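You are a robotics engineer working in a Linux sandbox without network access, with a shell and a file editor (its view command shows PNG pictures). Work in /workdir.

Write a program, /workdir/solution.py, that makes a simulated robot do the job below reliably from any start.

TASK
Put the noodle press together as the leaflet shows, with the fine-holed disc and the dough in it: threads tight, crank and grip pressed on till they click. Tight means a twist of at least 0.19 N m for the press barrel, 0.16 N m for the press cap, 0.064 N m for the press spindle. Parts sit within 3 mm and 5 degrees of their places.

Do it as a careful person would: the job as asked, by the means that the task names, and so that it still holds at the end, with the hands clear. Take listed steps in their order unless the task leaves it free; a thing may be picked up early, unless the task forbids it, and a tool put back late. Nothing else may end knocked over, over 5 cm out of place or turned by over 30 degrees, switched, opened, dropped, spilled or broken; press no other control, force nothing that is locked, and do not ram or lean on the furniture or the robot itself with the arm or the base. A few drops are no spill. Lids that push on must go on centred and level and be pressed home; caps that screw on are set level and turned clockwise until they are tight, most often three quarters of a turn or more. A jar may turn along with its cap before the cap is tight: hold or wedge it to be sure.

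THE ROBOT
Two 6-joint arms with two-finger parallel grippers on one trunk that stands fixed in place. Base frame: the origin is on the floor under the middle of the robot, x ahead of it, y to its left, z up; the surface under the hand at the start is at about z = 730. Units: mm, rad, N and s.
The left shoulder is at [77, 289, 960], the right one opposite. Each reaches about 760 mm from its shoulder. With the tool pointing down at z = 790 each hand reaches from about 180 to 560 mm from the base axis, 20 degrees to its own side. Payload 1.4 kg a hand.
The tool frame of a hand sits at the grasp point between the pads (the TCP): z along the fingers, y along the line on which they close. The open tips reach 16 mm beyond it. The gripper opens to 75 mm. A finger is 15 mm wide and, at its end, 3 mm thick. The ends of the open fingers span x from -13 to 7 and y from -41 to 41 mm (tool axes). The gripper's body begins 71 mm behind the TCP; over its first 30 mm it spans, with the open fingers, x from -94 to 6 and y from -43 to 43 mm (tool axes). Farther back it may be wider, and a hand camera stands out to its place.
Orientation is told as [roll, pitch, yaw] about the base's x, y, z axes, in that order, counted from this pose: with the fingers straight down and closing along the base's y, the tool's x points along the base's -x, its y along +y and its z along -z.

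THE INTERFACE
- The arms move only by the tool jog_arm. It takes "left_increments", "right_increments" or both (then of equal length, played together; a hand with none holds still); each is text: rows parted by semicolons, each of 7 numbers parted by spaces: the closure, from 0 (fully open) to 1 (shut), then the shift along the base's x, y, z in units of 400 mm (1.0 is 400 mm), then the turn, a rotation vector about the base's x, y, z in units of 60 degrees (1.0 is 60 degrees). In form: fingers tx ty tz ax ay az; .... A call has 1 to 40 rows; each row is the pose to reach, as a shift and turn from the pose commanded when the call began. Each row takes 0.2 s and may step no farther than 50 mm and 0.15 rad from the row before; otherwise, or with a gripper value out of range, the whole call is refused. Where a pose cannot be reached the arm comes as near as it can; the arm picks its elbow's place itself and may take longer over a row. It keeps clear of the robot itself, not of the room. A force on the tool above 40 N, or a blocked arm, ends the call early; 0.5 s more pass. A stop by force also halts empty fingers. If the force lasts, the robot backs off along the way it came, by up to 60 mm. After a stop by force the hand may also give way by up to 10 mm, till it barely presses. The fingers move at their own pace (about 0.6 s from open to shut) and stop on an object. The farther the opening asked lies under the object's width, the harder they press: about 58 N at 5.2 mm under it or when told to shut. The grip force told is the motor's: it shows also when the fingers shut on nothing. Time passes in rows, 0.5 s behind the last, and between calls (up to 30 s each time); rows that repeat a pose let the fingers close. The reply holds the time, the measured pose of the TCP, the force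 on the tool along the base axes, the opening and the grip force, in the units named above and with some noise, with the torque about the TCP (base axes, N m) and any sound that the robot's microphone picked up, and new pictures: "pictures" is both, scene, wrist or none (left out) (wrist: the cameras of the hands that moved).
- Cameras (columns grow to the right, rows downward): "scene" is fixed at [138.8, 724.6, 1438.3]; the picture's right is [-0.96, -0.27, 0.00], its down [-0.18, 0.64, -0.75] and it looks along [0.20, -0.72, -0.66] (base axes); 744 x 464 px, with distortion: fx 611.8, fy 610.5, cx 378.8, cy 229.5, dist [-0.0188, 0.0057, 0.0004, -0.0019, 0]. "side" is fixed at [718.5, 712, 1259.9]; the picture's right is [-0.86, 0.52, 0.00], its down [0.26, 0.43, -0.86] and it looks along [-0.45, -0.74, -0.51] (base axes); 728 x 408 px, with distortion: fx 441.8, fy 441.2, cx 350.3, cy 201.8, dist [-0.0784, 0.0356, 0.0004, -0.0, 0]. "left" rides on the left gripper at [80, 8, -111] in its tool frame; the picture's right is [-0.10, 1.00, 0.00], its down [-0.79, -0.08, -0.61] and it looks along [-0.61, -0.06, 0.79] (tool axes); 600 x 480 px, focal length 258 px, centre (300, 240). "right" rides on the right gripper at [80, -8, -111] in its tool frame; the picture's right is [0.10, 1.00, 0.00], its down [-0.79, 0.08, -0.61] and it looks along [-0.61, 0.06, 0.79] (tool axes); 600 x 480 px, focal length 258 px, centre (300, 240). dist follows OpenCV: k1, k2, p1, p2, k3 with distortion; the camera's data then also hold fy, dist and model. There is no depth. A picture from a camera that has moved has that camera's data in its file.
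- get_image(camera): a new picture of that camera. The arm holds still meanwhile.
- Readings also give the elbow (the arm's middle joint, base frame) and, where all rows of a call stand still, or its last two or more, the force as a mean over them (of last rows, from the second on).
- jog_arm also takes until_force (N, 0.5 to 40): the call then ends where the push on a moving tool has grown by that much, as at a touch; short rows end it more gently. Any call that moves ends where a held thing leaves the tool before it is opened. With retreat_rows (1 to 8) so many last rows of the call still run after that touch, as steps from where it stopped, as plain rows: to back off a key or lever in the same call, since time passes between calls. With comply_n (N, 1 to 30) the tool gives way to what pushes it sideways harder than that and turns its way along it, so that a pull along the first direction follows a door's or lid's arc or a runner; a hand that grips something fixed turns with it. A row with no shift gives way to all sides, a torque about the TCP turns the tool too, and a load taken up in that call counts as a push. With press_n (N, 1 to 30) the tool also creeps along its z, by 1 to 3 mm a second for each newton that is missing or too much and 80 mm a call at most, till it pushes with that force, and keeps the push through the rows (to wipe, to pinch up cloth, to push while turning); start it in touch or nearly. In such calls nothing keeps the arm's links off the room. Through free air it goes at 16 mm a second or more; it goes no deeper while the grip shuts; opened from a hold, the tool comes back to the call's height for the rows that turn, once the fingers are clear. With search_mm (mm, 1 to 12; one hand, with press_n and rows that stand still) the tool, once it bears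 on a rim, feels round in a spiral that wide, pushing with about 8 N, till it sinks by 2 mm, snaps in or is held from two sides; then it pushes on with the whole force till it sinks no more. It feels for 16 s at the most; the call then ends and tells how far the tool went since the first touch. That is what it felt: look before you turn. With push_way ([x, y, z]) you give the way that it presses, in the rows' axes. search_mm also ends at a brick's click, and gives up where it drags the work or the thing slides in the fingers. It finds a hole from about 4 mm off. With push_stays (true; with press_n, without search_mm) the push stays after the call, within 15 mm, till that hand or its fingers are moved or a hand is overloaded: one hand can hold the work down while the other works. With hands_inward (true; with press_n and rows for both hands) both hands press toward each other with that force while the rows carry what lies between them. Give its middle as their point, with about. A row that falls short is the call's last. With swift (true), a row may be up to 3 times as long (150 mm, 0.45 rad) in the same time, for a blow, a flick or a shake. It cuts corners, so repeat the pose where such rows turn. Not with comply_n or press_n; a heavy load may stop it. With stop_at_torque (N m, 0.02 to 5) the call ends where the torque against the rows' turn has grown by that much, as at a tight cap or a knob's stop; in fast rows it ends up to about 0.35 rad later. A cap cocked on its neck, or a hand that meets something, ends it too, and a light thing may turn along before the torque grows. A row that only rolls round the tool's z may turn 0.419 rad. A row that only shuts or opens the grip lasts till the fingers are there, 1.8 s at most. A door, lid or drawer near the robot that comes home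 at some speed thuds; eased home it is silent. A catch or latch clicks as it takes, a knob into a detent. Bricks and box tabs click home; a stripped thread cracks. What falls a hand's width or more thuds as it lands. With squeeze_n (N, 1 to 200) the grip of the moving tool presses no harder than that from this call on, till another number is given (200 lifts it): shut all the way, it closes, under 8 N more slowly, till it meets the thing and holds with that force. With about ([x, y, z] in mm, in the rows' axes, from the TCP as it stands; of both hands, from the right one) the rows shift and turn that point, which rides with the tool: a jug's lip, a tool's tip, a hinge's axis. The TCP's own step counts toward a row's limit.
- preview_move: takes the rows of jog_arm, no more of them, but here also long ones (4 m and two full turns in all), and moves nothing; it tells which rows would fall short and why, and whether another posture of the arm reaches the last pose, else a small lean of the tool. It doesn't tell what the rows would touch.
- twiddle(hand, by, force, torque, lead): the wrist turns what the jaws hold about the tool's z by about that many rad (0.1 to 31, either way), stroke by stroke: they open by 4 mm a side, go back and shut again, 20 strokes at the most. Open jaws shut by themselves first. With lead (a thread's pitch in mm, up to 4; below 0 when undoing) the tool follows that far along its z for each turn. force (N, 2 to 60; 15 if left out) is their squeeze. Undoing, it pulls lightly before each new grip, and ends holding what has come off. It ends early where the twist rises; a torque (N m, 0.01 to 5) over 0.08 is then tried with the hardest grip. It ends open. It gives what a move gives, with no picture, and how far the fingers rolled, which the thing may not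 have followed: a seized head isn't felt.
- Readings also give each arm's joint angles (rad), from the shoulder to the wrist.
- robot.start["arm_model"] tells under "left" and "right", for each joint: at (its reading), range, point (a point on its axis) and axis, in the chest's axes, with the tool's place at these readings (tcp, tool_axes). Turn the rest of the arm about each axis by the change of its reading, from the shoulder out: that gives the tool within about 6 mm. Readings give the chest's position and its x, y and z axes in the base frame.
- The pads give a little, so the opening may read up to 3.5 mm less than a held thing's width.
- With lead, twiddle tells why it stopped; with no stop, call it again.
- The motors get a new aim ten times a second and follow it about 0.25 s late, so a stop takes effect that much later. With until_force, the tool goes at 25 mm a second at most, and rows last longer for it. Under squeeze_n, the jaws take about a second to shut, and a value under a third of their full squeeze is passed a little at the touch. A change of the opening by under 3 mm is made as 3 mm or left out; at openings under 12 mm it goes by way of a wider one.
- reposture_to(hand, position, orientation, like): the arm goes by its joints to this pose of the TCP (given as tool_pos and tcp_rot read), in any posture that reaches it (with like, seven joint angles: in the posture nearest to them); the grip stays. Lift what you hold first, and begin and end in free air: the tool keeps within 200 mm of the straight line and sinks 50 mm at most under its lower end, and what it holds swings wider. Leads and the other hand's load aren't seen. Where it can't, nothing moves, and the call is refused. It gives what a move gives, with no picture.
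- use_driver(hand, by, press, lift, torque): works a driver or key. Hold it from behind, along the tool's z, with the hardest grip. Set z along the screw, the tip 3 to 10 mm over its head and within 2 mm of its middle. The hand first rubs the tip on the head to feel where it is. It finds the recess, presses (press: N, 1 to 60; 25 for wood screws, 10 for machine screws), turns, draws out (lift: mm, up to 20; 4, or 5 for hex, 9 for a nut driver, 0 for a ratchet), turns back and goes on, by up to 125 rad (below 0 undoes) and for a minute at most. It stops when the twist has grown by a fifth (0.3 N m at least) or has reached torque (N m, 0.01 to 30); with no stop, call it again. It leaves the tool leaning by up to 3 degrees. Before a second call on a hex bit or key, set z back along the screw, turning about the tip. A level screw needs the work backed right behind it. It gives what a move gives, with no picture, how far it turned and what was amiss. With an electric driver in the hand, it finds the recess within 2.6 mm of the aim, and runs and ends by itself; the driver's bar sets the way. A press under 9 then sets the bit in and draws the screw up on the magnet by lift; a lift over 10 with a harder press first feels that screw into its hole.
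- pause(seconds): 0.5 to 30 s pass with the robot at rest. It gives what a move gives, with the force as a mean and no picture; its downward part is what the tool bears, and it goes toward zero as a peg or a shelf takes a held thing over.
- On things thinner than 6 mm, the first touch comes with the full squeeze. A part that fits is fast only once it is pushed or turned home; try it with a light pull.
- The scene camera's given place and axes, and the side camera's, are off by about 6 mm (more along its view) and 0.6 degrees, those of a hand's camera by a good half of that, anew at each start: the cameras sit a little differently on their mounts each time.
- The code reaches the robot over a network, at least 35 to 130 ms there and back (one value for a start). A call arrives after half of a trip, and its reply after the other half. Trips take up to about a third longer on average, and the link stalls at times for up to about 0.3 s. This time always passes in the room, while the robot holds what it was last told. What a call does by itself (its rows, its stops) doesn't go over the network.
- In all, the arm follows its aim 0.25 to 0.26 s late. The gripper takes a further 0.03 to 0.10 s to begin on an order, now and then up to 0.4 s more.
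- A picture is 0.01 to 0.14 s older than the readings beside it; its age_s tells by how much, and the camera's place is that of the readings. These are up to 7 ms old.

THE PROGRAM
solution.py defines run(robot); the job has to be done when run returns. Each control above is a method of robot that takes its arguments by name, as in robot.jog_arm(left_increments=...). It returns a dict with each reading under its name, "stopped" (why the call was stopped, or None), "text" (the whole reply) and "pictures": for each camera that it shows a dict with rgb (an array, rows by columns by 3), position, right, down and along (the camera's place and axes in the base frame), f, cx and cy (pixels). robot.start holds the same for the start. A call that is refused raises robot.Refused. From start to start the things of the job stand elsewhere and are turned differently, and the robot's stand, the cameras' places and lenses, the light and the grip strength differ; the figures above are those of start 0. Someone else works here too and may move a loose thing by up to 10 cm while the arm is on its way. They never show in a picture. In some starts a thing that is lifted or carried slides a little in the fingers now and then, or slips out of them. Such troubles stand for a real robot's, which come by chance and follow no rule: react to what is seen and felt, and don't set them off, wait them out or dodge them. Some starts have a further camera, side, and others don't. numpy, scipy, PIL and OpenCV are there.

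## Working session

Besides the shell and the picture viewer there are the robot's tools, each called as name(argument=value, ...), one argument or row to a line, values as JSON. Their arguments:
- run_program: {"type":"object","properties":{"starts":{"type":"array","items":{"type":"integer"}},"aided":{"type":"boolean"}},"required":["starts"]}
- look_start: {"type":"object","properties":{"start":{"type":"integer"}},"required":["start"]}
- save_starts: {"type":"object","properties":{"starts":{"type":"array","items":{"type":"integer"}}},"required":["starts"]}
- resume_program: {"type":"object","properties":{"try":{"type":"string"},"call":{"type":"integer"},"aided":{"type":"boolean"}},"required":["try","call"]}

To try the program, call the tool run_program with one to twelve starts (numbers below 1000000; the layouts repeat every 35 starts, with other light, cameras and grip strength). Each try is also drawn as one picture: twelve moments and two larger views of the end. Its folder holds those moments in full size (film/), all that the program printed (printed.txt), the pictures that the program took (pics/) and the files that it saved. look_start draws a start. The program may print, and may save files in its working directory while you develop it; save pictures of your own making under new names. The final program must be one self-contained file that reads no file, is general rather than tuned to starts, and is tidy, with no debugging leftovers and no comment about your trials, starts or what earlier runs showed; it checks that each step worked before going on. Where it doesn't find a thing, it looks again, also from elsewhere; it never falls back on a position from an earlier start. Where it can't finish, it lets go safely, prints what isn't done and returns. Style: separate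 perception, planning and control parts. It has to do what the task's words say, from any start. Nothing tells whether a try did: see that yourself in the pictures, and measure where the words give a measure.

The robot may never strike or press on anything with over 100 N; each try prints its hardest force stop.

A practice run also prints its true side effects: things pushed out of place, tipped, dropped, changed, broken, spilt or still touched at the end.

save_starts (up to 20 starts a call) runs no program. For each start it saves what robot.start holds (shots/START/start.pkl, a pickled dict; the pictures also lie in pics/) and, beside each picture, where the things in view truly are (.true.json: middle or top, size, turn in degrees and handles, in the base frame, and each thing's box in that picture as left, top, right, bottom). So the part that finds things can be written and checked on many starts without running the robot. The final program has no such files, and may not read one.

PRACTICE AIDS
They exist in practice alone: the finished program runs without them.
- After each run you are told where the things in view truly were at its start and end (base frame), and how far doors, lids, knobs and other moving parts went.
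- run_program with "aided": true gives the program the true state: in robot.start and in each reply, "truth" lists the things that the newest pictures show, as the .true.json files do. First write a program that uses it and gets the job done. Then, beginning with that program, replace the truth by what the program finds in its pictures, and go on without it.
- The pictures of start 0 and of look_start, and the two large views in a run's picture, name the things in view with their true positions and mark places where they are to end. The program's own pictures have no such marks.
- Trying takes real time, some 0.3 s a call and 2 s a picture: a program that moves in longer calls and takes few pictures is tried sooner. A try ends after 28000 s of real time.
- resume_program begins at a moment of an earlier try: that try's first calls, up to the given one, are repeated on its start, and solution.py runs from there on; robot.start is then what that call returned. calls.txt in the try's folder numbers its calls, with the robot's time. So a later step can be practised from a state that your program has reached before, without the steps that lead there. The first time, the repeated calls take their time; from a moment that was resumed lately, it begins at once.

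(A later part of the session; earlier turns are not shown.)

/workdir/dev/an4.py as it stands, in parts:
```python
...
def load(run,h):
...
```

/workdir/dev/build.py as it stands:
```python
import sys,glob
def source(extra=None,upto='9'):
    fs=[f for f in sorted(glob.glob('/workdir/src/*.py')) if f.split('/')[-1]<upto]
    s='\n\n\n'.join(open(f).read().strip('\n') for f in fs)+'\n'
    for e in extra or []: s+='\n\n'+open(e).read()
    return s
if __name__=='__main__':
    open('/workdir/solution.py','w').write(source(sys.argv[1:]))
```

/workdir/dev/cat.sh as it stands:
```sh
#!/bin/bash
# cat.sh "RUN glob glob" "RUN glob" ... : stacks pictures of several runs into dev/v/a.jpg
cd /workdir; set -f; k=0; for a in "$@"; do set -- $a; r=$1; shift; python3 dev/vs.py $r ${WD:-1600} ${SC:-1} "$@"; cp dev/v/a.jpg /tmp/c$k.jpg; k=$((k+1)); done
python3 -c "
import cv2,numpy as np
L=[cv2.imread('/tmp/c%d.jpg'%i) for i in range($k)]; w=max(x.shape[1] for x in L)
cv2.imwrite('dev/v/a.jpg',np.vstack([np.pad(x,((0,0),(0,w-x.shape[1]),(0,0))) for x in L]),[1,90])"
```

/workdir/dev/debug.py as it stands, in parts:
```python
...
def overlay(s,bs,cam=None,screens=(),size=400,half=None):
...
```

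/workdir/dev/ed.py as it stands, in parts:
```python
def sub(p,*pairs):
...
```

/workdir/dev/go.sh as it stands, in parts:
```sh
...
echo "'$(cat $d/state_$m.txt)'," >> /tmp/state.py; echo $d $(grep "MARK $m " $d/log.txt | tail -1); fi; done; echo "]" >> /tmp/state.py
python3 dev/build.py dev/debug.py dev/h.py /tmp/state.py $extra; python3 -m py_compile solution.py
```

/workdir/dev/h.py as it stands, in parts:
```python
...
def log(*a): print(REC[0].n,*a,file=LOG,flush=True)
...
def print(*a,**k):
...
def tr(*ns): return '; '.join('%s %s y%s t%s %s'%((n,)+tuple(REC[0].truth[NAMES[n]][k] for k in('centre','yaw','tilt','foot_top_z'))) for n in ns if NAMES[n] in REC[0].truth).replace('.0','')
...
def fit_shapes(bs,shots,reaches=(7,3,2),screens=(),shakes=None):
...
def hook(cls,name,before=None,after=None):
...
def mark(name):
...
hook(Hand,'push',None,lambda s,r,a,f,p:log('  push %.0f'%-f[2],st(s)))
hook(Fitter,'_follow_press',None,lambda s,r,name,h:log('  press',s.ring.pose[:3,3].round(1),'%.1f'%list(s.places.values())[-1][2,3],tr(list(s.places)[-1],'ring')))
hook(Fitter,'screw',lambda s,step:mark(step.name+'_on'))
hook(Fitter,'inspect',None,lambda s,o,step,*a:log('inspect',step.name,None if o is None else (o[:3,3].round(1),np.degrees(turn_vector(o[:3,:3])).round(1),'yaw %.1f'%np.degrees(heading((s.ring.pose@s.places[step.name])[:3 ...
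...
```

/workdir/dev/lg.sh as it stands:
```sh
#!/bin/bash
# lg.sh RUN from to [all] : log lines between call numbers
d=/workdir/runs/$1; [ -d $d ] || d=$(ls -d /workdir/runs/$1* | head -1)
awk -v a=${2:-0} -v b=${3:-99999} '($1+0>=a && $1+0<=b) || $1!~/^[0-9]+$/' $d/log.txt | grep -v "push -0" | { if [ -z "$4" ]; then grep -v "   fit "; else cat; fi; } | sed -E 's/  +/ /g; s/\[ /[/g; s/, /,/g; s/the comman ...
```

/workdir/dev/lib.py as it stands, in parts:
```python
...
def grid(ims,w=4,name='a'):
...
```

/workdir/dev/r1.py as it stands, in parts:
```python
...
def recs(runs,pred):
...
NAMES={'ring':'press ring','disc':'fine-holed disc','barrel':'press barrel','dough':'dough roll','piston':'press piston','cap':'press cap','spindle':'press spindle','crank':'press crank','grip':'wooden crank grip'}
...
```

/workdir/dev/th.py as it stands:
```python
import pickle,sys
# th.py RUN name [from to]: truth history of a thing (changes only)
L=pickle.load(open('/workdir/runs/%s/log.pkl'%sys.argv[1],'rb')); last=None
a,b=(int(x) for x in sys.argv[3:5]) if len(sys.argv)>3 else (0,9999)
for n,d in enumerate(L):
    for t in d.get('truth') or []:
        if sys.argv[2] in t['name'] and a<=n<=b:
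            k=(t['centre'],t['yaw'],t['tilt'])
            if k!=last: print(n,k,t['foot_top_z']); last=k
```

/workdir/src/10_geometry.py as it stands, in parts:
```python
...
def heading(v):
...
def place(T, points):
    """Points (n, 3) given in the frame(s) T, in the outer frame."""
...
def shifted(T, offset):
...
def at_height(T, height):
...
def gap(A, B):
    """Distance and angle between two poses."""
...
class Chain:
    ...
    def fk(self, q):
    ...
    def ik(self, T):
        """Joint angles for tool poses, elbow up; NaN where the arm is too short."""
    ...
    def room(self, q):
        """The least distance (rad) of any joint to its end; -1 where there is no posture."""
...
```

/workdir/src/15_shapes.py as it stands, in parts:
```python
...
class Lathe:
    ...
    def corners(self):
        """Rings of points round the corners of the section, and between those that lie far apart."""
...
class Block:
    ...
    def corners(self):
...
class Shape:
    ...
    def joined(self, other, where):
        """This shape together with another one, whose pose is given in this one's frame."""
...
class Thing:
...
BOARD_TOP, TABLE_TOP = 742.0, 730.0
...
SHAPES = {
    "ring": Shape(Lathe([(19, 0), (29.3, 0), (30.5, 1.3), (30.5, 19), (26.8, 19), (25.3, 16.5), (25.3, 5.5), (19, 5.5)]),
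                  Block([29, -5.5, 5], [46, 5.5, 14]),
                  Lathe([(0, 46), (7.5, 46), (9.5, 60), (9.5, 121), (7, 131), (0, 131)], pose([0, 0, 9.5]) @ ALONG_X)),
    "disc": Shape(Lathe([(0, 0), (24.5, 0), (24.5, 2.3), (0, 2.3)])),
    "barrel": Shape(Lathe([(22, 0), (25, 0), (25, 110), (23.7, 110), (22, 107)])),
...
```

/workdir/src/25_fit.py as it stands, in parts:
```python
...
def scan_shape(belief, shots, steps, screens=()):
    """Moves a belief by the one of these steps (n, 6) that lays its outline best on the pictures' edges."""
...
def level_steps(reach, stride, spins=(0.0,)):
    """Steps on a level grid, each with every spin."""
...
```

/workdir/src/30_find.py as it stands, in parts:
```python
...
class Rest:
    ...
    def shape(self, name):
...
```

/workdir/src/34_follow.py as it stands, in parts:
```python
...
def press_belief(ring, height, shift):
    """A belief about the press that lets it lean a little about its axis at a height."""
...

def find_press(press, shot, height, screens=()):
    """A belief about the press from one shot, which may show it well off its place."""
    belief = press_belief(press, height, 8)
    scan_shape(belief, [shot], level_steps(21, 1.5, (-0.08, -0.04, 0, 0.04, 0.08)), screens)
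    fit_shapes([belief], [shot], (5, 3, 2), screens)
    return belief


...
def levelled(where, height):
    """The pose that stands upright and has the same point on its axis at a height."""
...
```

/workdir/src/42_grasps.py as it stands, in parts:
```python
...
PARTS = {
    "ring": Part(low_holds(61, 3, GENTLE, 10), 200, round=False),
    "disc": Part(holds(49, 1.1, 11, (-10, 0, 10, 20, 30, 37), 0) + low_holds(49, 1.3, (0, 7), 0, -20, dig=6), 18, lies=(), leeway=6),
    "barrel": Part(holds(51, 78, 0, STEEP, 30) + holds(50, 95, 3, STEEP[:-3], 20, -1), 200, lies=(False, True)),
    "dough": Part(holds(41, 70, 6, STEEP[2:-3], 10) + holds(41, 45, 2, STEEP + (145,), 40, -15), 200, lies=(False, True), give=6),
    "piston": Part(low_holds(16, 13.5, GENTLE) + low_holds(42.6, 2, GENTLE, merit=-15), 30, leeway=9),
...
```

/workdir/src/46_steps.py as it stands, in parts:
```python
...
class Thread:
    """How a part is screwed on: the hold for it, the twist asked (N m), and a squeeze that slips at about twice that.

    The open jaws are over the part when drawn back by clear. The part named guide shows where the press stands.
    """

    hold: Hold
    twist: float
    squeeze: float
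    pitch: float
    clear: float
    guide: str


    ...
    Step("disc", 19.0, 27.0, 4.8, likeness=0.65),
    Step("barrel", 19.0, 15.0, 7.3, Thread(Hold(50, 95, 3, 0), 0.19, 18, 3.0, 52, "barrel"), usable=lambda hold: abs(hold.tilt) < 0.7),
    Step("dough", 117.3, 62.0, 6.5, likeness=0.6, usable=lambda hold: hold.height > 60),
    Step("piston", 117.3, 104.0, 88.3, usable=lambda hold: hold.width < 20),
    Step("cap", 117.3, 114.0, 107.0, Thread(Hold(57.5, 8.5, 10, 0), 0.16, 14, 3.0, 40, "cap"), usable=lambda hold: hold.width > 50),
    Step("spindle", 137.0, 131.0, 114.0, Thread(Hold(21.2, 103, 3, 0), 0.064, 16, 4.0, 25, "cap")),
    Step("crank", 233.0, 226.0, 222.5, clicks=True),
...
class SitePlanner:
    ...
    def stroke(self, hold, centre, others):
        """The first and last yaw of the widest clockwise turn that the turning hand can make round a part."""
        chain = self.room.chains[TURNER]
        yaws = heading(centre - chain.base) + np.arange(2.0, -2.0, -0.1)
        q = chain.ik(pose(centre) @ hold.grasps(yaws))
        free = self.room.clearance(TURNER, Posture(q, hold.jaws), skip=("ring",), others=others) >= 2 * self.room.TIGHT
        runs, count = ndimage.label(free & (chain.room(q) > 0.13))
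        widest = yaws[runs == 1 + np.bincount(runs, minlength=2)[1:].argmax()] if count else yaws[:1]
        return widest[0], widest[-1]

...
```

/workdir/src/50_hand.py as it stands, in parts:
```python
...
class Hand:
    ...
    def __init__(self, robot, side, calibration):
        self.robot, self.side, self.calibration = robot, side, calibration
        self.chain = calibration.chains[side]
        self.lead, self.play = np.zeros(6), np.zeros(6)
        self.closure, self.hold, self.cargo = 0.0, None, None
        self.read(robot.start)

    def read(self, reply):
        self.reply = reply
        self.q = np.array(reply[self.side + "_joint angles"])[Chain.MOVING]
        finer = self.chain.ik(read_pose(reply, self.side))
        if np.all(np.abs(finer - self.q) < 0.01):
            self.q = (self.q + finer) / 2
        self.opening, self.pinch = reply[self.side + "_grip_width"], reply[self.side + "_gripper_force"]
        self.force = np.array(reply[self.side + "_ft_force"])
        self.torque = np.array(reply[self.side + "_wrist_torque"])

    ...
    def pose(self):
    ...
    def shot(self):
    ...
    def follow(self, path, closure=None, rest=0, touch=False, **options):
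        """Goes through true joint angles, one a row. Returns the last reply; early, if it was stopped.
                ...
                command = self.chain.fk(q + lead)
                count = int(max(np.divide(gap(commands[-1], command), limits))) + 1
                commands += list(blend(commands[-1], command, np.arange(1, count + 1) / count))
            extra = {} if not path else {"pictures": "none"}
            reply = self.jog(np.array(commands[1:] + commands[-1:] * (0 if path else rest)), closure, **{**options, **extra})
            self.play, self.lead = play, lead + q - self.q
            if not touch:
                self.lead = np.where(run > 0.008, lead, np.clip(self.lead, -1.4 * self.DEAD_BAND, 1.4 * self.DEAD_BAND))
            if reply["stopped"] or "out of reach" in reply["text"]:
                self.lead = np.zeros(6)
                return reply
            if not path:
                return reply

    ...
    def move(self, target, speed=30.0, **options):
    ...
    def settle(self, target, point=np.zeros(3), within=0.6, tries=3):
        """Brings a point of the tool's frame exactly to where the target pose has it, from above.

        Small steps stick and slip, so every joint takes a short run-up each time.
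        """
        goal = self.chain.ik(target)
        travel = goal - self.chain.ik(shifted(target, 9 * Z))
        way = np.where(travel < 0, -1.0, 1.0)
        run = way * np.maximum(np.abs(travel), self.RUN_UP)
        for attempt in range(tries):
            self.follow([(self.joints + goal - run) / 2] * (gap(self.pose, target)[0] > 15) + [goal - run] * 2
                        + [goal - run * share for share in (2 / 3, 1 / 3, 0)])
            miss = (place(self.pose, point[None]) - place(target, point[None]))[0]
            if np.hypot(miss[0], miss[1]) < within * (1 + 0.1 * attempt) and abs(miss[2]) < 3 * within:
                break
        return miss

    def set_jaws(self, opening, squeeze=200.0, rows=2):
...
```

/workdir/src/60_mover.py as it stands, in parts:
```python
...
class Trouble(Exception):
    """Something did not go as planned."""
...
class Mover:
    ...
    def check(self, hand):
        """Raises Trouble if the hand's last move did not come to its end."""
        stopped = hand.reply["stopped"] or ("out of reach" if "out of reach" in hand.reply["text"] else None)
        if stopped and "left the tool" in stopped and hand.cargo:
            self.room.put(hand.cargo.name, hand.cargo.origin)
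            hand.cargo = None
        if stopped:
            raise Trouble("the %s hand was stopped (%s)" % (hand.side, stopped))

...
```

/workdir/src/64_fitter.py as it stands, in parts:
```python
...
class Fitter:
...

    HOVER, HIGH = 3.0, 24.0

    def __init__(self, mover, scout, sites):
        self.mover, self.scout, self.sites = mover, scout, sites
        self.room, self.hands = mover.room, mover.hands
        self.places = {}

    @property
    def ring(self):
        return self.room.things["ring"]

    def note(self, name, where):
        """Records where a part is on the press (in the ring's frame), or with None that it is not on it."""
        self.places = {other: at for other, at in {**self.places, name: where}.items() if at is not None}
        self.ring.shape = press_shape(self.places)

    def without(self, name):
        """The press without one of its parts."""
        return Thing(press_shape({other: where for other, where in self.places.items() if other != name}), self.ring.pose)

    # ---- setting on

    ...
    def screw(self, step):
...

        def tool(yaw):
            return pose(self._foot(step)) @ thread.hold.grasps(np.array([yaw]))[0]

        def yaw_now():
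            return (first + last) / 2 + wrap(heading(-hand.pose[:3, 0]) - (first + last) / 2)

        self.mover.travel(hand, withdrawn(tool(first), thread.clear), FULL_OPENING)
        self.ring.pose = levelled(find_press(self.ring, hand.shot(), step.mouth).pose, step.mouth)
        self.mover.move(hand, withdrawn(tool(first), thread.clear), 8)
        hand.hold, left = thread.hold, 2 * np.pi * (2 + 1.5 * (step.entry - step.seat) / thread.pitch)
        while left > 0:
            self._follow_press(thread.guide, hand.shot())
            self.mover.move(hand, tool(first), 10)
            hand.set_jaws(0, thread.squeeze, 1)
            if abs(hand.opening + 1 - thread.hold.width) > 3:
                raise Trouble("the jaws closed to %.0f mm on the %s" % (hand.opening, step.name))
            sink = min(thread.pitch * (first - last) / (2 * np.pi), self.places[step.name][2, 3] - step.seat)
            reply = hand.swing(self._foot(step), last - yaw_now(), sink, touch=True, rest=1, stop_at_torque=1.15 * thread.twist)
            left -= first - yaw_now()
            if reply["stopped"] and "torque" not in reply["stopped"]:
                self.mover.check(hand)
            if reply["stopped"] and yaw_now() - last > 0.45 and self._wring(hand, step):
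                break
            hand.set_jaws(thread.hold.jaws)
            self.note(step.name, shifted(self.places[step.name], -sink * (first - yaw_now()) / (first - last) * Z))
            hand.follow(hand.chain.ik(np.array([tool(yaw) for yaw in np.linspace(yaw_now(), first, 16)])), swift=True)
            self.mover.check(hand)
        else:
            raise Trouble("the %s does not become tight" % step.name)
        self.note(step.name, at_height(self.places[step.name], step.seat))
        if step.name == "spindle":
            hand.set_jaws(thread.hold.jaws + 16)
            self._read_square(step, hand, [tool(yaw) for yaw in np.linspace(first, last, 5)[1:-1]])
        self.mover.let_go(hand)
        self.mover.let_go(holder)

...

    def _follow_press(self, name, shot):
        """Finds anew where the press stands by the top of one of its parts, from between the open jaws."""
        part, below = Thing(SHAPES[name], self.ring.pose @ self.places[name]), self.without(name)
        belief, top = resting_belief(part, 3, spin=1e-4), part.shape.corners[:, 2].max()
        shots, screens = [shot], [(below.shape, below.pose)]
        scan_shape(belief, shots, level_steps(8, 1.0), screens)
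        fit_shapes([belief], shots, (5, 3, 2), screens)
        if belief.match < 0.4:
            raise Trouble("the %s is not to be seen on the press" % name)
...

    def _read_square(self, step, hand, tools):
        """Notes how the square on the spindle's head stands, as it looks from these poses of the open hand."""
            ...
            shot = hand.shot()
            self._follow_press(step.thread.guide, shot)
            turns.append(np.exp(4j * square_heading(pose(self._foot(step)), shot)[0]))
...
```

```bash
cd /workdir; python3 dev/th.py 027_start15 disc 67 73 | cut -c1-200; W=200 dev/lg.sh 027_start15 110 200 | grep -v "^[0-9]*    fit" | cut -c1-190 | head; for r in 4:104 19:541; do s=${r%:*}; n=${r#*:}; grep -A30 -- "^--- $n " runs/027_start$s/texts.txt | sed '/^wall/q' | grep -v "force\|torque\|grip\|chest\|elbow" | cut -c1-260;  W=160 dev/lg.sh 027_start$s $((n-12)) $n | grep -v "^[0-9]*    fit" | tail -3; done;  WD=1600 SC=1 dev/cat.sh "027_start15 v15*_ring.jpg v16[0-9]_disc* v17*.jpg" "027_start22 v26* v27[01]*"
```

```text
67 ([310.0, -199.0, 790.0], -28.0, 1) [788.0, 792.0]
67 ([329.0, 50.0, 753.0], -90.0, 0) [752.0, 754.0]
67 ([329.0, 220.0, 753.0], -90.0, 0) [752.0, 754.0]
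68 ([304.0, -201.0, 769.0], -28.0, 2) [766.0, 771.0]
68 ([329.0, 50.0, 753.0], -90.0, 0) [752.0, 754.0]
68 ([329.0, 220.0, 753.0], -90.0, 0) [752.0, 754.0]
69 ([309.0, -207.0, 756.0], -29.0, 28) [738.0, 773.0]
69 ([329.0, 50.0, 753.0], -90.0, 0) [752.0, 754.0]
69 ([329.0, 220.0, 753.0], -90.0, 0) [752.0, 754.0]
70 ([309.0, -207.0, 756.0], -29.0, 28) [738.0, 773.0]
70 ([329.0, 50.0, 753.0], -90.0, 0) [752.0, 754.0]
70 ([329.0, 220.0, 753.0], -90.0, 0) [752.0, 754.0]
71 ([309.0, -207.0, 756.0], -29.0, 28) [738.0, 773.0]
71 ([329.0, 50.0, 753.0], -90.0, 0) [752.0, 754.0]
71 ([329.0, 220.0, 753.0], -90.0, 0) [752.0, 754.0]
72 ([309.0, -207.0, 756.0], -29.0, 28) [738.0, 773.0]
72 ([329.0, 50.0, 753.0], -90.0, 0) [752.0, 754.0]
72 ([329.0, 220.0, 753.0], -90.0, 0) [752.0, 754.0]
73 ([309.0, -207.0, 756.0], -29.0, 28) [738.0, 773.0]
73 ([329.0, 50.0, 753.0], -90.0, 0) [752.0, 754.0]
73 ([329.0, 220.0, 753.0], -90.0, 0) [752.0, 754.0]
110 set down [328. 139. 752.]
153 stock missing ['disc'] {'piston': ([466,271,749],1.68),'dough': ([537,-9,781],1.66),'barrel': ([382,-489,766],1.58),'cap': ([308,-68,759],1.58),'spindle': ([521,-408,800],1.57),'crank': 
158 inspect disc None disc [309,-207,756] y-29 t28 [738,773]; ring [331,-158,751] y-119 t0 [742,761]
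188 swept disc [311,-206,756] y-25 t28 [739,773]; ring [331,-157,751] y-116 t0 [742,761]
193 inspect disc None disc [311,-206,756] y-25 t28 [739,773]; ring [331,-157,751] y-116 t0 [742,761]
193 PRINT Trouble with the disc: the disc does not sit in its place.
--- 104 jog_arm {'left_increments': '33 rows, last 1.000000 0.167857 -0.088116 0.235847 0.601193 1.931604 2.185577', 'pictures': 'none'}
t: 223.6
left_tool_pos: [354.3, -171.6, 917.9]
left_tcp_rot: [0.047, 0.536, 1.025]
left_joint angles: [0.794, 1.243, 0.0, 0.298, 1.506, 1.04, 1.831]
left hand out of reach, approached as far as the arm can: row 32 (row 32: joint 4 at its end (1 is at the shoulder); short by 15.0 mm and 0.017 rad)
right_tool_pos: [245.6, -396.2, 984.4]
right_tcp_rot: [-0.007, -0.129, -0.505]
right_joint angles: [-0.475, -0.192, 0.0, 1.965, 1.237, 1.581, 0.03]
left joints allow a turn about the tool's z of: [0.0, -0.175]
wall 1.3
96 plan barrel [('left',-35,50,[349,-186,757],1)]
103 picked left pos [286.7 -149.1 774.8] F [1.3 -1.3 -4.5] T [0.02 -0.06 -0.06] w 49.6 gf 52.3 barrel [280,-171,771] y-16 t86 [733,808]
104 PRINT Trouble with the barrel: the left hand was stopped (out of reach).
--- 541 jog_arm {'right_increments': '1 rows, last 0.020000 0.000873 0.030487 -0.001707 0.043640 0.000850 -0.025366', 'pictures': 'none'}
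t: 1082.4
left_tool_pos: [290.4, 17.4, 763.0]
left_tcp_rot: [0.054, -0.77, -1.634]
left_joint angles: [0.719, 0.468, 0.0, 2.41, -0.314, 1.026, -0.728]
right_tool_pos: [291.8, -79.1, 879.0]
right_tcp_rot: [-0.014, -0.071, 0.712]
right_joint angles: [0.763, 0.349, 0.0, 1.812, 0.911, 1.588, 0.051]
right hand out of reach, approached as far as the arm can: row 1 (row 1: the arm would meet the other arm; short by 3.0 mm and 0.017 rad)
right joints allow a turn about the tool's z of: [0.0, -2.094]
stops so far: 1, the hardest at 40 N
541 PRINT Trouble with the cap: the right hand was stopped (out of reach).
541 ENOUGH
541 END wall 1222
```

View /workdir/dev/v/a.jpg

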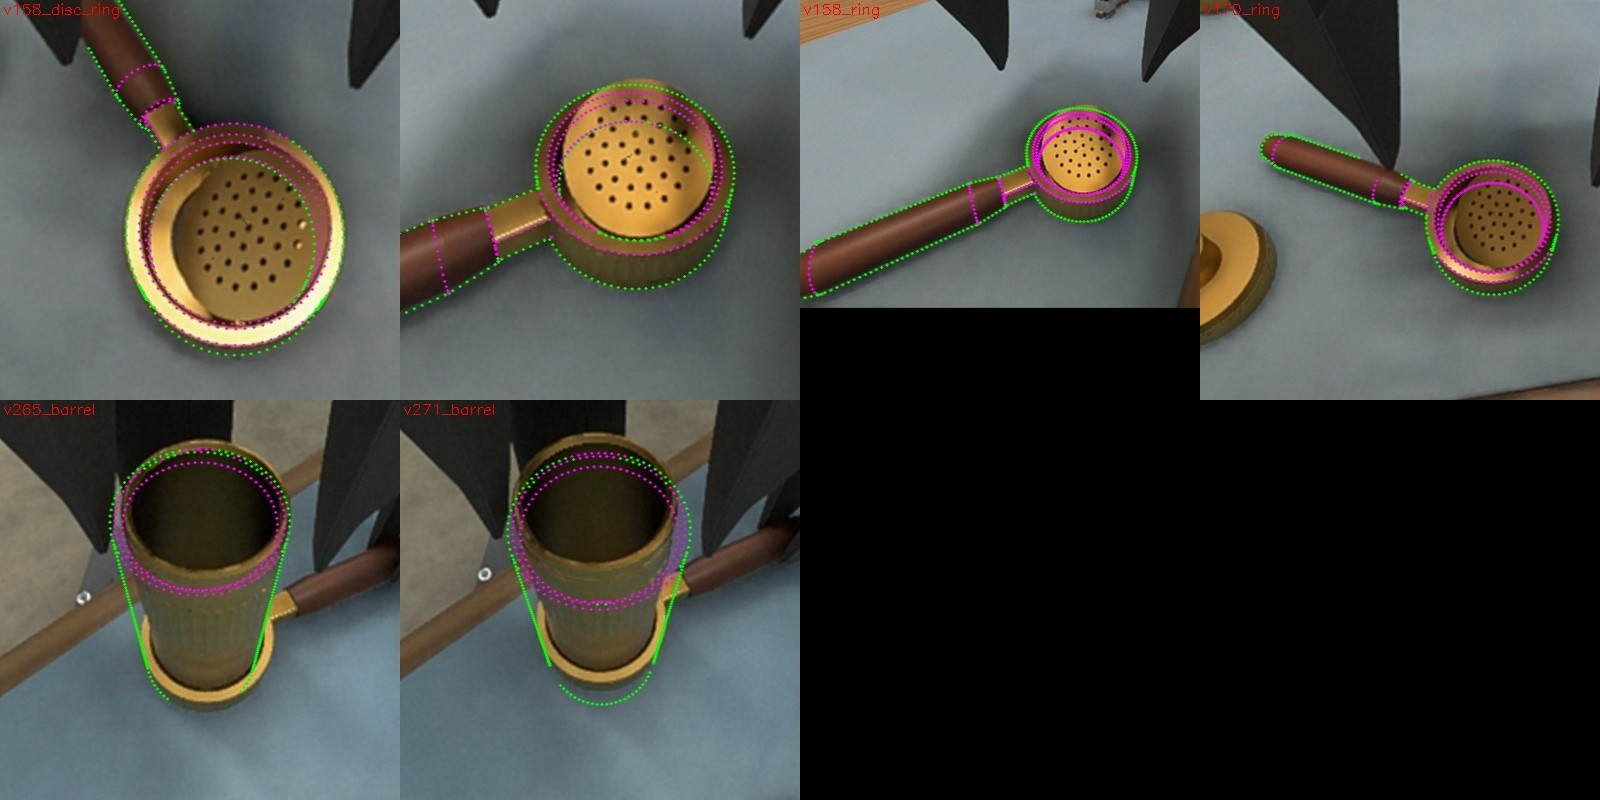

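```bash
cd /workdir; python3 - <<'EOF'
import pickle
L=pickle.load(open('runs/027_start15/log.pkl','rb'))
for i in range(66,72):
    d=L[i]
    if 't' in d: print(i,d['t'],d['right_tool_pos'],d['right_grip_width'],d['right_gripper_force'],d['right_ft_force'],d['stopped'])
EOF
sed -n '/def clearance/,/def overlooks/p' src/40_room.py; cd dev; cat > t3.py <<'EOF'
from r1 import *
rng=np.random.default_rng(0); ims=[]
for run in sys.argv[1:]:
  out=[]
  for d in recs([run],lambda d:d['label'] in('barrel','cap') and len(d['shots'])==1 and d['pre'][0][1][5]<1e-3 and d['screens']):
    s=d['shots'][0]; b=d['bs'][0]; name=d['label']; T=d['truth']; below,W=d['screens'][0]
    z=T[NAMES[name]]['foot_top_z'][0]-742; top=z+SHAPES[name].corners[:,2].max()
    if abs(T[NAMES[name]]['tilt'])>8: continue
    press=Thing(below.joined(SHAPES[name],pose((z+rng.normal(0,1.5))*Z)),at_height(shifted(W,np.r_[rng.normal(0,2,2),0]),742))
    p=press_belief(press,top,4); scan_shape(p,[s],level_steps(10,1.0,(-0.04,0,0.04))); fit_shapes([p],[s],(5,3,2))
    a=place(p.pose,np.array([[0,0,top]]))[0]; o=place(b.pose,np.array([[0,0,top-z]]))[0]
    out.append('%d %s %.2f/%.2f'%(d['n'],(a-o).round().astype(int),p.match,b.match))
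    if np.abs(a-o).max()>3.5 or p.match<0.55: ims.append(overlay(s,[p],size=320))
  print(run,'; '.join(out))
if ims: grid(ims[:15],5)
EOF
OMP_NUM_THREADS=1 python3 t3.py 027_start{0,4,19,22}
```

```text
68 132.1 [304.3, -199.6, 785.5] 47.2 16.1 [1.2, -0.3, 1.5] None
69 133.5 [308.5, -202.6, 788.9] 35.3 0.0 [-0.1, -0.1, 0.6] stopped in row 5 (right hand): the held thing left the tool; the commanded pose is now the measured one
70 135.2 [304.5, -200.6, 785.0] 8.3 0.0 [2.3, 0.6, -0.7] None
    def clearance(self, side, posture, close=(), skip=(), others=None):
        """The arm's least clearance in each of the posture's joint angles (n, 6); -FAR where out of range.

        It may come very near the things named in close; others is the other arm's posture.
        """
        out = np.full(len(posture.q), -FAR)
        able = self.chains[side].room(posture.q) > self.JOINT_ROOM
        if not able.any():
            return out
        centres, radii, tool = self.spheres(side, Posture(posture.q[able], posture.opening))
        coarse = np.r_[1, 15:25, 25, 39:len(radii)]
        hand, links = coarse[:-8], coarse[-4:]
        least = np.minimum.reduce([
            (centres[..., 2] - radii - self.floor(centres, radii + 3)).min(-1) + 4,
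            (self._behind(centres) - radii).min(-1),
            (PLATFORM.distance(centres[:, hand]) - radii[hand]).min(-1) - 5,
            np.linalg.norm((place(tool, WRIST)[:, 0] - self.chains[side].base)[:, :2], axis=1) - 60,
            self._between(centres[:, hand], radii[hand], centres[:, links], radii[links]),
            self._between(centres[:, hand], radii[hand], self.chains[side].base + np.outer([-50, 20], Z), np.full(2, 70.0))])
        other_centres, other_radii, _ = self.spheres(other_side(side), others or self.postures[other_side(side)])
        least = np.minimum(least, self._between(centres[:, coarse], radii[coarse], other_centres[coarse], other_radii[coarse]) - 12)
        cargo = None if posture.cargo is None else place(tool @ posture.cargo.pose, posture.cargo.shape.corners)
        if cargo is not None:
            least = np.minimum.reduce([least, (cargo[..., 2] - self.floor(cargo)).min(-1) + 8, self._behind(cargo).min(-1) + 15,
                                       PLATFORM.distance(cargo).min(-1),
                                       self._between(cargo, np.zeros(cargo.shape[1]), other_centres, other_radii)])
        for name, thing in self.things.items():
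            if name not in skip:
                ease = self.TIGHT * (name in close)
                least = np.minimum(least, self.from_thing(thing, centres, radii) + ease)
                if cargo is not None and name not in close:
                    least = np.minimum(least, self.from_thing(thing, cargo, 0.0))
        out[able] = least
        return out

    def overlooks(self, side, tools, point):
027_start0 133 [0 0 0] 0.78/0.84; 139 [0 0 0] 0.76/0.77; 145 [ 0  0 -1] 0.76/0.78; 151 [ 1 -1  2] 0.75/0.77; 157 [ 1  0 -1] 0.73/0.76; 275 [0 0 1] 0.80/0.82; 281 [ 0  0 -1] 0.80/0.80; 287 [ 0  0 -2] 0.80/0.79; 293 [ 0  0 -1] 0.79/0.77; 299 [0 0 1] 0.79/0.79; 306 [0 0 1] 0.79/0.77; 313 [ 0  0 -1] 0.79/0.77; 320 [0 0 1] 0.79/0.78; 327 [ 0  0 -2] 0.80/0.78
027_start4 199 [ 0  0 -2] 0.77/0.79; 205 [0 0 0] 0.74/0.71; 211 [ 0  0 -2] 0.72/0.72; 217 [0 0 1] 0.76/0.73; 223 [0 0 1] 0.75/0.72; 230 [ 0  0 -1] 0.74/0.70; 343 [0 0 0] 0.81/0.82; 349 [0 0 0] 0.78/0.77; 355 [ 0  0 -3] 0.79/0.76; 361 [0 0 2] 0.77/0.76; 367 [ 0  0 -2] 0.78/0.76
027_start19 152 [-2  1 -5] 0.69/0.78; 211 [-1  0 -2] 0.71/0.78; 310 [-6  0 -3] 0.67/0.49; 370 [0 1 0] 0.80/0.78; 376 [ 0  0 -2] 0.74/0.73; 382 [ 0  1 -1] 0.73/0.70; 388 [0 1 0] 0.75/0.72; 394 [ 0  1 -2] 0.75/0.72; 400 [0 0 0] 0.77/0.73; 407 [ 0  1 -1] 0.76/0.75; 534 [0 0 1] 0.74/0.74; 540 [0 0 3] 0.77/0.73
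027_start22 253 [-3  5 -1] 0.75/0.65; 259 [-5  6 -5] 0.74/0.56; 265 [-5  6 -5] 0.71/0.55; 271 [-12   7  -6] 0.69/0.36; 329 [-2  2 -2] 0.76/0.69; 335 [0 0 1] 0.72/0.75; 342 [0 0 1] 0.72/0.72; 474 [ 0  0 -1] 0.76/0.77; 480 [ 0  0 -2] 0.77/0.76; 486 [0 0 3] 0.71/0.74; 492 [ 0  0 -1] 0.77/0.77; 498 [ 0  0 -1] 0.75/0.73; 505 [0 0 0] 0.76/0.77; 512 [0 0 0] 0.76/0.76
```

```bash
cd /workdir/dev; cat > e1.py <<'EOF'
from ed import sub
s=open('../src/64_fitter.py').read()
a=s.index('    def _follow_press('); b=s.index('    def _read_square(')
s=s[:a]+'''    def _follow_press(self, shot, reach=10):
        """Finds anew where the press stands, from above."""
        top = self.ring.shape.corners[:, 2].max()
        belief = find_press(Thing(self.ring.shape, at_height(self.ring.pose, BOARD_TOP)), shot, top, reach=reach)
        if belief.match < 0.5:
            raise Trouble("the press is not to be seen")
        self.ring.pose = levelled(belief.pose, top)

'''+s[b:]
open('../src/64_fitter.py','w').write(s)
sub('src/64_fitter.py','self._follow_press(thread.guide, hand.shot())','self._follow_press(hand.shot())','self._follow_press(step.thread.guide, shot)','self._follow_press(shot)',
'        self.ring.pose = levelled(find_press(self.ring, hand.shot(), step.mouth).pose, step.mouth)\n','        self._follow_press(hand.shot(), 24)\n',
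'''            self.mover.move(hand, tool(first), 10)
            hand.set_jaws(0,''','''            self.mover.move(hand, tool(first), 10)
            if hand.hindered and first - last > 1:
                first -= 0.25
                continue
            hand.set_jaws(0,''','''            if reply["stopped"] and "torque" not in reply["stopped"]:
                self.mover.check(hand)
''','''            if hand.hindered:
                last = min(last + 0.25, first - 0.8)
            if reply["stopped"] and "torque" not in reply["stopped"]:
                self.mover.check(hand)
''','''            hand.follow(hand.chain.ik(np.array([tool(yaw) for yaw in np.linspace(yaw_now(), first, 16)])), swift=True)
            self.mover.check(hand)
''','''            hand.follow(hand.chain.ik(np.array([tool(yaw) for yaw in np.linspace(yaw_now(), first, 16)])), swift=True)
            if hand.reply["stopped"]:
                self.mover.check(hand)
            first = min(first, yaw_now() - 0.2) if hand.hindered else first
''')
sub('src/34_follow.py','''def find_press(press, shot, height, screens=()):
    """A belief about the press from one shot, which may show it well off its place."""
    belief = press_belief(press, height, 8)
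    scan_shape(belief, [shot], level_steps(21, 1.5, (-0.08, -0.04, 0, 0.04, 0.08)), screens)''','''def find_press(press, shot, height, screens=(), reach=21):
    """A belief about the press from one shot, which may show it off its place by reach."""
    belief = press_belief(press, height, 0.4 * reach)
    scan_shape(belief, [shot], level_steps(reach, min(reach / 10, 1.5), (-0.08, -0.04, 0, 0.04, 0.08)), screens)''')
sub('src/46_steps.py',''' The part named guide shows where the press stands.''','','    guide: str\n','',', 52, "barrel")',', 52)',', 40, "cap")',', 40)',', 25, "cap")',', 25)')
sub('src/50_hand.py','''        self.closure, self.hold, self.cargo = 0.0, None, None
''','''        self.closure, self.hold, self.cargo, self.fell_short = 0.0, None, None, False
''','''        self.reply = reply
''','''        self.reply, self.fell_short = reply, False
''','''    @property
    def heard_click''','''    @property
    def hindered(self):
        """Whether some row of the last move was out of reach."""
        return "out of reach" in self.reply["text"]

    @property
    def heard_click''','''            if reply["stopped"] or "out of reach" in reply["text"]:
''','''            self.fell_short = self.hindered and max(np.divide(gap(self.pose, self.chain.fk(true)), (14, 0.08))) > 1
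            if reply["stopped"] or self.fell_short:
''','''            miss = (place(self.pose, point[None]) - place(target, point[None]))[0]
            if np.hypot(miss[0], miss[1]) < within * (1 + 0.1 * attempt) and abs(miss[2]) < 3 * within:
                break
        return miss
''','''            miss = (place(self.pose, point[None]) - place(target, point[None]))[0]
            if self.reply["stopped"] or (np.hypot(miss[0], miss[1]) < within * (1 + 0.1 * attempt) and abs(miss[2]) < 3 * within):
                break
''')
sub('src/60_mover.py','''("out of reach" if "out of reach" in hand.reply["text"] else None)
        if stopped and "left the tool" in stopped and hand.cargo:
''','''("out of reach" if hand.fell_short else "")
        if hand.cargo and ("left the tool" in stopped or hand.opening < hand.hold.width - PARTS[hand.cargo.name].give - 6):
            stopped = "the %s slipped out" % hand.cargo.name
''')
sub('src/46_steps.py','others=others) >= 2 * self.room.TIGHT','others=others) >= 3 * self.room.TIGHT')
sub('dev/h.py',"lambda s,r,name,h:log('  press'","lambda s,r,*a:log('  press'","hook(Fitter,'screw',","hook(Fitter,'tighten_up',lambda s:mark('tighten'))\nhook(Fitter,'_read_square',None,lambda s,r,*a:log('square %.1f'%np.degrees(heading((s.ring.pose@s.places['spindle'])[:3,0])),tr('spindle')))\nhook(Fitter,'screw',")
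EOF
python3 e1.py; cat > sm.sh <<'EOF'
#!/bin/bash
# sm.sh RUN : one line per try: marks reached and troubles
cd /workdir; for d in $(ls -d runs/$1_start* | sort -V); do echo "== $(basename $d): last $(grep MARK $d/log.txt | tail -1 | cut -d' ' -f1,3), $(tail -1 $d/log.txt | cut -c1-30)"; grep "PRINT\|Error" $d/log.txt | sed 's/PRINT //; s/Trouble with the //; s/(stopped in row [0-9]* ([a-z]* hand): /(/' | cut -c1-${W:-130}; done
EOF
chmod +x sm.sh; cd ..; dev/go.sh
```

```text
(no output)
```

run_program(
  starts=[0,1,4,6,7,15,18,19,20,22,25,26],
  aided=true,
)

```text
start 0: the simulator could not run this start; take another

start 1: the program did not end by itself; ended at 56 s after 43 calls; force stops 0; side effects: none; picture: runs/032_start1/film.png
truly, at the start (base frame, mm): fine-holed disc middle [279.0, 235.0, 753.0], turned -90.0 degrees; dough roll middle [197.0, 95.0, 783.0], turned -145.0 degrees; press piston middle [399.0, 243.0, 754.0], turned -41.0 degrees; press barrel middle [515.0, -24.0, 767.0], turned 135.0 degrees; press cap middle [284.0, -328.0, 757.0], turned 1.0 degrees; press spindle middle [459.0, -310.0, 801.0], turned -90.0 degrees; press crank middle [349.0, -315.0, 764.0], turned -90.0 degrees; wooden crank grip middle [302.0, -206.0, 753.0], turned 166.0 degrees; star disc middle [279.0, 150.0, 753.0], turned -90.0 degrees; press ring middle [409.0, 10.0, 751.0], turned -90.0 degrees; blue parts board middle [369.0, -20.0, 753.0], turned -90.0 degrees; ribbon disc middle [279.0, 320.0, 753.0], turned -90.0 degrees; noodle press leaflet middle [707.0, 141.0, 863.0], turned -80.0 degrees
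truly, at the end (base frame, mm): fine-holed disc middle [279.0, 235.0, 753.0], turned -90.0 degrees; dough roll middle [197.0, 95.0, 783.0], turned -145.0 degrees; press piston middle [399.0, 243.0, 754.0], turned -41.0 degrees; press barrel middle [515.0, -24.0, 767.0], turned 135.0 degrees; press cap middle [284.0, -328.0, 757.0], turned 1.0 degrees; press spindle middle [459.0, -310.0, 801.0], turned -90.0 degrees; press crank middle [349.0, -315.0, 764.0], turned -90.0 degrees; wooden crank grip middle [302.0, -206.0, 753.0], turned 166.0 degrees; ribbon disc middle [279.0, 320.0, 753.0], turned -90.0 degrees; star disc middle [279.0, 150.0, 753.0], turned -90.0 degrees

start 4: the program did not end by itself; ended at 54 s after 43 calls; force stops 0; side effects: none; picture: runs/032_start4/film.png
truly, at the start (base frame, mm): fine-holed disc middle [329.0, 185.0, 753.0], turned -90.0 degrees; dough roll middle [419.0, 231.0, 783.0], turned -126.0 degrees; press piston middle [592.0, 169.0, 754.0], turned -70.0 degrees; press barrel middle [264.0, -178.0, 767.0], turned 66.0 degrees; press cap middle [273.0, -16.0, 757.0], turned -48.0 degrees; press spindle middle [509.0, -360.0, 801.0], turned -90.0 degrees; press crank middle [399.0, -365.0, 764.0], turned -90.0 degrees; wooden crank grip middle [354.0, -446.0, 753.0], turned -133.0 degrees; star disc middle [329.0, 100.0, 753.0], turned -90.0 degrees; ribbon disc middle [329.0, 270.0, 753.0], turned -90.0 degrees; blue parts board middle [419.0, -70.0, 753.0], turned -90.0 degrees; press ring middle [459.0, -40.0, 751.0], turned -90.0 degrees
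truly, at the end (base frame, mm): fine-holed disc middle [329.0, 185.0, 753.0], turned -90.0 degrees; dough roll middle [419.0, 231.0, 783.0], turned -126.0 degrees; press piston middle [592.0, 169.0, 754.0], turned -70.0 degrees; press barrel middle [264.0, -178.0, 767.0], turned 66.0 degrees; press cap middle [273.0, -16.0, 757.0], turned -48.0 degrees; press spindle middle [509.0, -360.0, 801.0], turned -90.0 degrees; press crank middle [399.0, -365.0, 764.0], turned -90.0 degrees; wooden crank grip middle [354.0, -446.0, 753.0], turned -133.0 degrees; ribbon disc middle [329.0, 270.0, 753.0], turned -90.0 degrees; star disc middle [329.0, 100.0, 753.0], turned -90.0 degrees; blue parts board middle [419.0, -70.0, 753.0], turned -90.0 degrees

start 6: the simulator could not run this start; take another

start 7: the simulator could not run this start; take another

start 15: the simulator could not run this start; take another

start 18: the simulator could not run this start; take another

start 19: the program did not end by itself; ended at 60 s after 43 calls; force stops 0; side effects: none; picture: runs/032_start19/film.png
truly, at the start (base frame, mm): fine-holed disc middle [329.0, 235.0, 753.0], turned -90.0 degrees; dough roll middle [380.0, -69.0, 783.0], turned -10.0 degrees; press piston middle [484.0, 313.0, 754.0], turned -61.0 degrees; press barrel middle [495.0, -220.0, 767.0], turned 74.0 degrees; press cap middle [366.0, 2.0, 757.0], turned -89.0 degrees; press spindle middle [509.0, -310.0, 801.0], turned -90.0 degrees; press crank middle [399.0, -315.0, 764.0], turned -90.0 degrees; wooden crank grip middle [562.0, -389.0, 753.0], turned -106.0 degrees; star disc middle [329.0, 150.0, 753.0], turned -90.0 degrees; ribbon disc middle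 [329.0, 320.0, 753.0], turned -90.0 degrees; press ring middle [459.0, 10.0, 751.0], turned -90.0 degrees; blue parts board middle [419.0, -20.0, 753.0], turned -90.0 degrees
truly, at the end (base frame, mm): fine-holed disc middle [329.0, 235.0, 753.0], turned -90.0 degrees; dough roll middle [380.0, -69.0, 783.0], turned -10.0 degrees; press piston middle [484.0, 313.0, 754.0], turned -61.0 degrees; press barrel middle [495.0, -220.0, 767.0], turned 74.0 degrees; press cap middle [366.0, 2.0, 757.0], turned -89.0 degrees; press spindle middle [509.0, -310.0, 801.0], turned -90.0 degrees; press crank middle [399.0, -315.0, 764.0], turned -90.0 degrees; wooden crank grip middle [562.0, -389.0, 753.0], turned -106.0 degrees; ribbon disc middle [329.0, 320.0, 753.0], turned -90.0 degrees; star disc middle [329.0, 150.0, 753.0], turned -90.0 degrees

start 20: the simulator could not run this start; take another

start 22: the simulator could not run this start; take another

start 25: the simulator could not run this start; take another

start 26: the simulator could not run this start; take another
```

```bash
cd /workdir; dev/sm.sh 032
```

```text
== 032_start0: last , 
== 032_start1: last , 
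== 032_start4: last , 
== 032_start6: last , 
== 032_start7: last , 
== 032_start15: last , 
== 032_start18: last 43 disc, 43 MARK disc t 55 wall 78
== 032_start19: last , 
== 032_start20: last 43 disc, 43 MARK disc t 59 wall 92
== 032_start22: last , 
== 032_start25: last 43 disc, 43 MARK disc t 55 wall 86
== 032_start26: last 43 disc, 43 MARK disc t 57 wall 84
```

```bash
cd /workdir; free -m; nproc; ls runs | tail -20; wc -l src/*; cat dev/go.sh; cat dev/sm.sh
```

```text
               total        used        free      shared  buff/cache   available
Mem:            3984         329        3699          13         159        3655
Swap:              0           0           0
2
027_start15
027_start19
027_start22
027_start4
028_start0
029_start0
030_start0
031_start0
032_start0
032_start1
032_start15
032_start18
032_start19
032_start20
032_start22
032_start25
032_start26
032_start4
032_start6
032_start7
    15 src/00_head.py
   201 src/10_geometry.py
   210 src/15_shapes.py
   338 src/20_sight.py
   152 src/25_fit.py
   202 src/30_find.py
    41 src/32_tell.py
    97 src/34_follow.py
   196 src/40_room.py
   241 src/42_grasps.py
    54 src/44_views.py
   203 src/46_steps.py
   161 src/50_hand.py
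   182 src/60_mover.py
    85 src/62_scout.py
   300 src/64_fitter.py
   107 src/70_job.py
  2785 total
#!/bin/bash
# go.sh [RUNDIR:MARK ...] [script.py] : builds solution.py with the harness; a resumed try takes the state nearest in time
cd /workdir; echo "STATES=[" > /tmp/state.py; extra=""
for a in "$@"; do if [[ $a == *.py ]]; then extra="$extra $a"; else d=$(ls -d runs/${a%%:*}* | head -1); m=${a##*:}
echo "'$(cat $d/state_$m.txt)'," >> /tmp/state.py; echo $d $(grep "MARK $m " $d/log.txt | tail -1); fi; done; echo "]" >> /tmp/state.py
python3 dev/build.py dev/debug.py dev/h.py /tmp/state.py $extra; python3 -m py_compile solution.py
#!/bin/bash
# sm.sh RUN : one line per try: marks reached and troubles
cd /workdir; for d in $(ls -d runs/$1_start* | sort -V); do echo "== $(basename $d): last $(grep MARK $d/log.txt | tail -1 | cut -d' ' -f1,3), $(tail -1 $d/log.txt | cut -c1-30)"; grep "PRINT\|Error" $d/log.txt | sed 's/PRINT //; s/Trouble with the //; s/(stopped in row [0-9]* ([a-z]* hand): /(/' | cut -c1-${W:-130}; done
```

```bash
cd /workdir; for d in runs/032_*; do echo "== $d"; ls $d | head -20 | tr '\n' ' '; echo; tail -n 3 $d/printed.txt 2>/dev/null | cut -c1-200; done
```

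```text
== runs/032_start0
log.txt pics printed.txt solution.py texts.txt 
== runs/032_start1
calls.txt film film.png log.txt pics printed.txt solution.py texts.txt 
== runs/032_start15
log.txt pics printed.txt solution.py texts.txt 
== runs/032_start18
log.txt pics printed.txt solution.py state_disc.txt texts.txt 
== runs/032_start19
calls.txt film film.png log.txt pics printed.txt solution.py texts.txt 
== runs/032_start20
log.txt pics printed.txt solution.py state_disc.txt texts.txt 
== runs/032_start22
log.txt pics printed.txt solution.py texts.txt 
== runs/032_start25
log.txt pics printed.txt solution.py state_disc.txt texts.txt 
== runs/032_start26
log.txt pics printed.txt solution.py state_disc.txt texts.txt 
== runs/032_start4
calls.txt film film.png log.txt pics printed.txt solution.py texts.txt 
== runs/032_start6
log.txt pics printed.txt solution.py texts.txt 
== runs/032_start7
log.txt pics printed.txt solution.py texts.txt 
```

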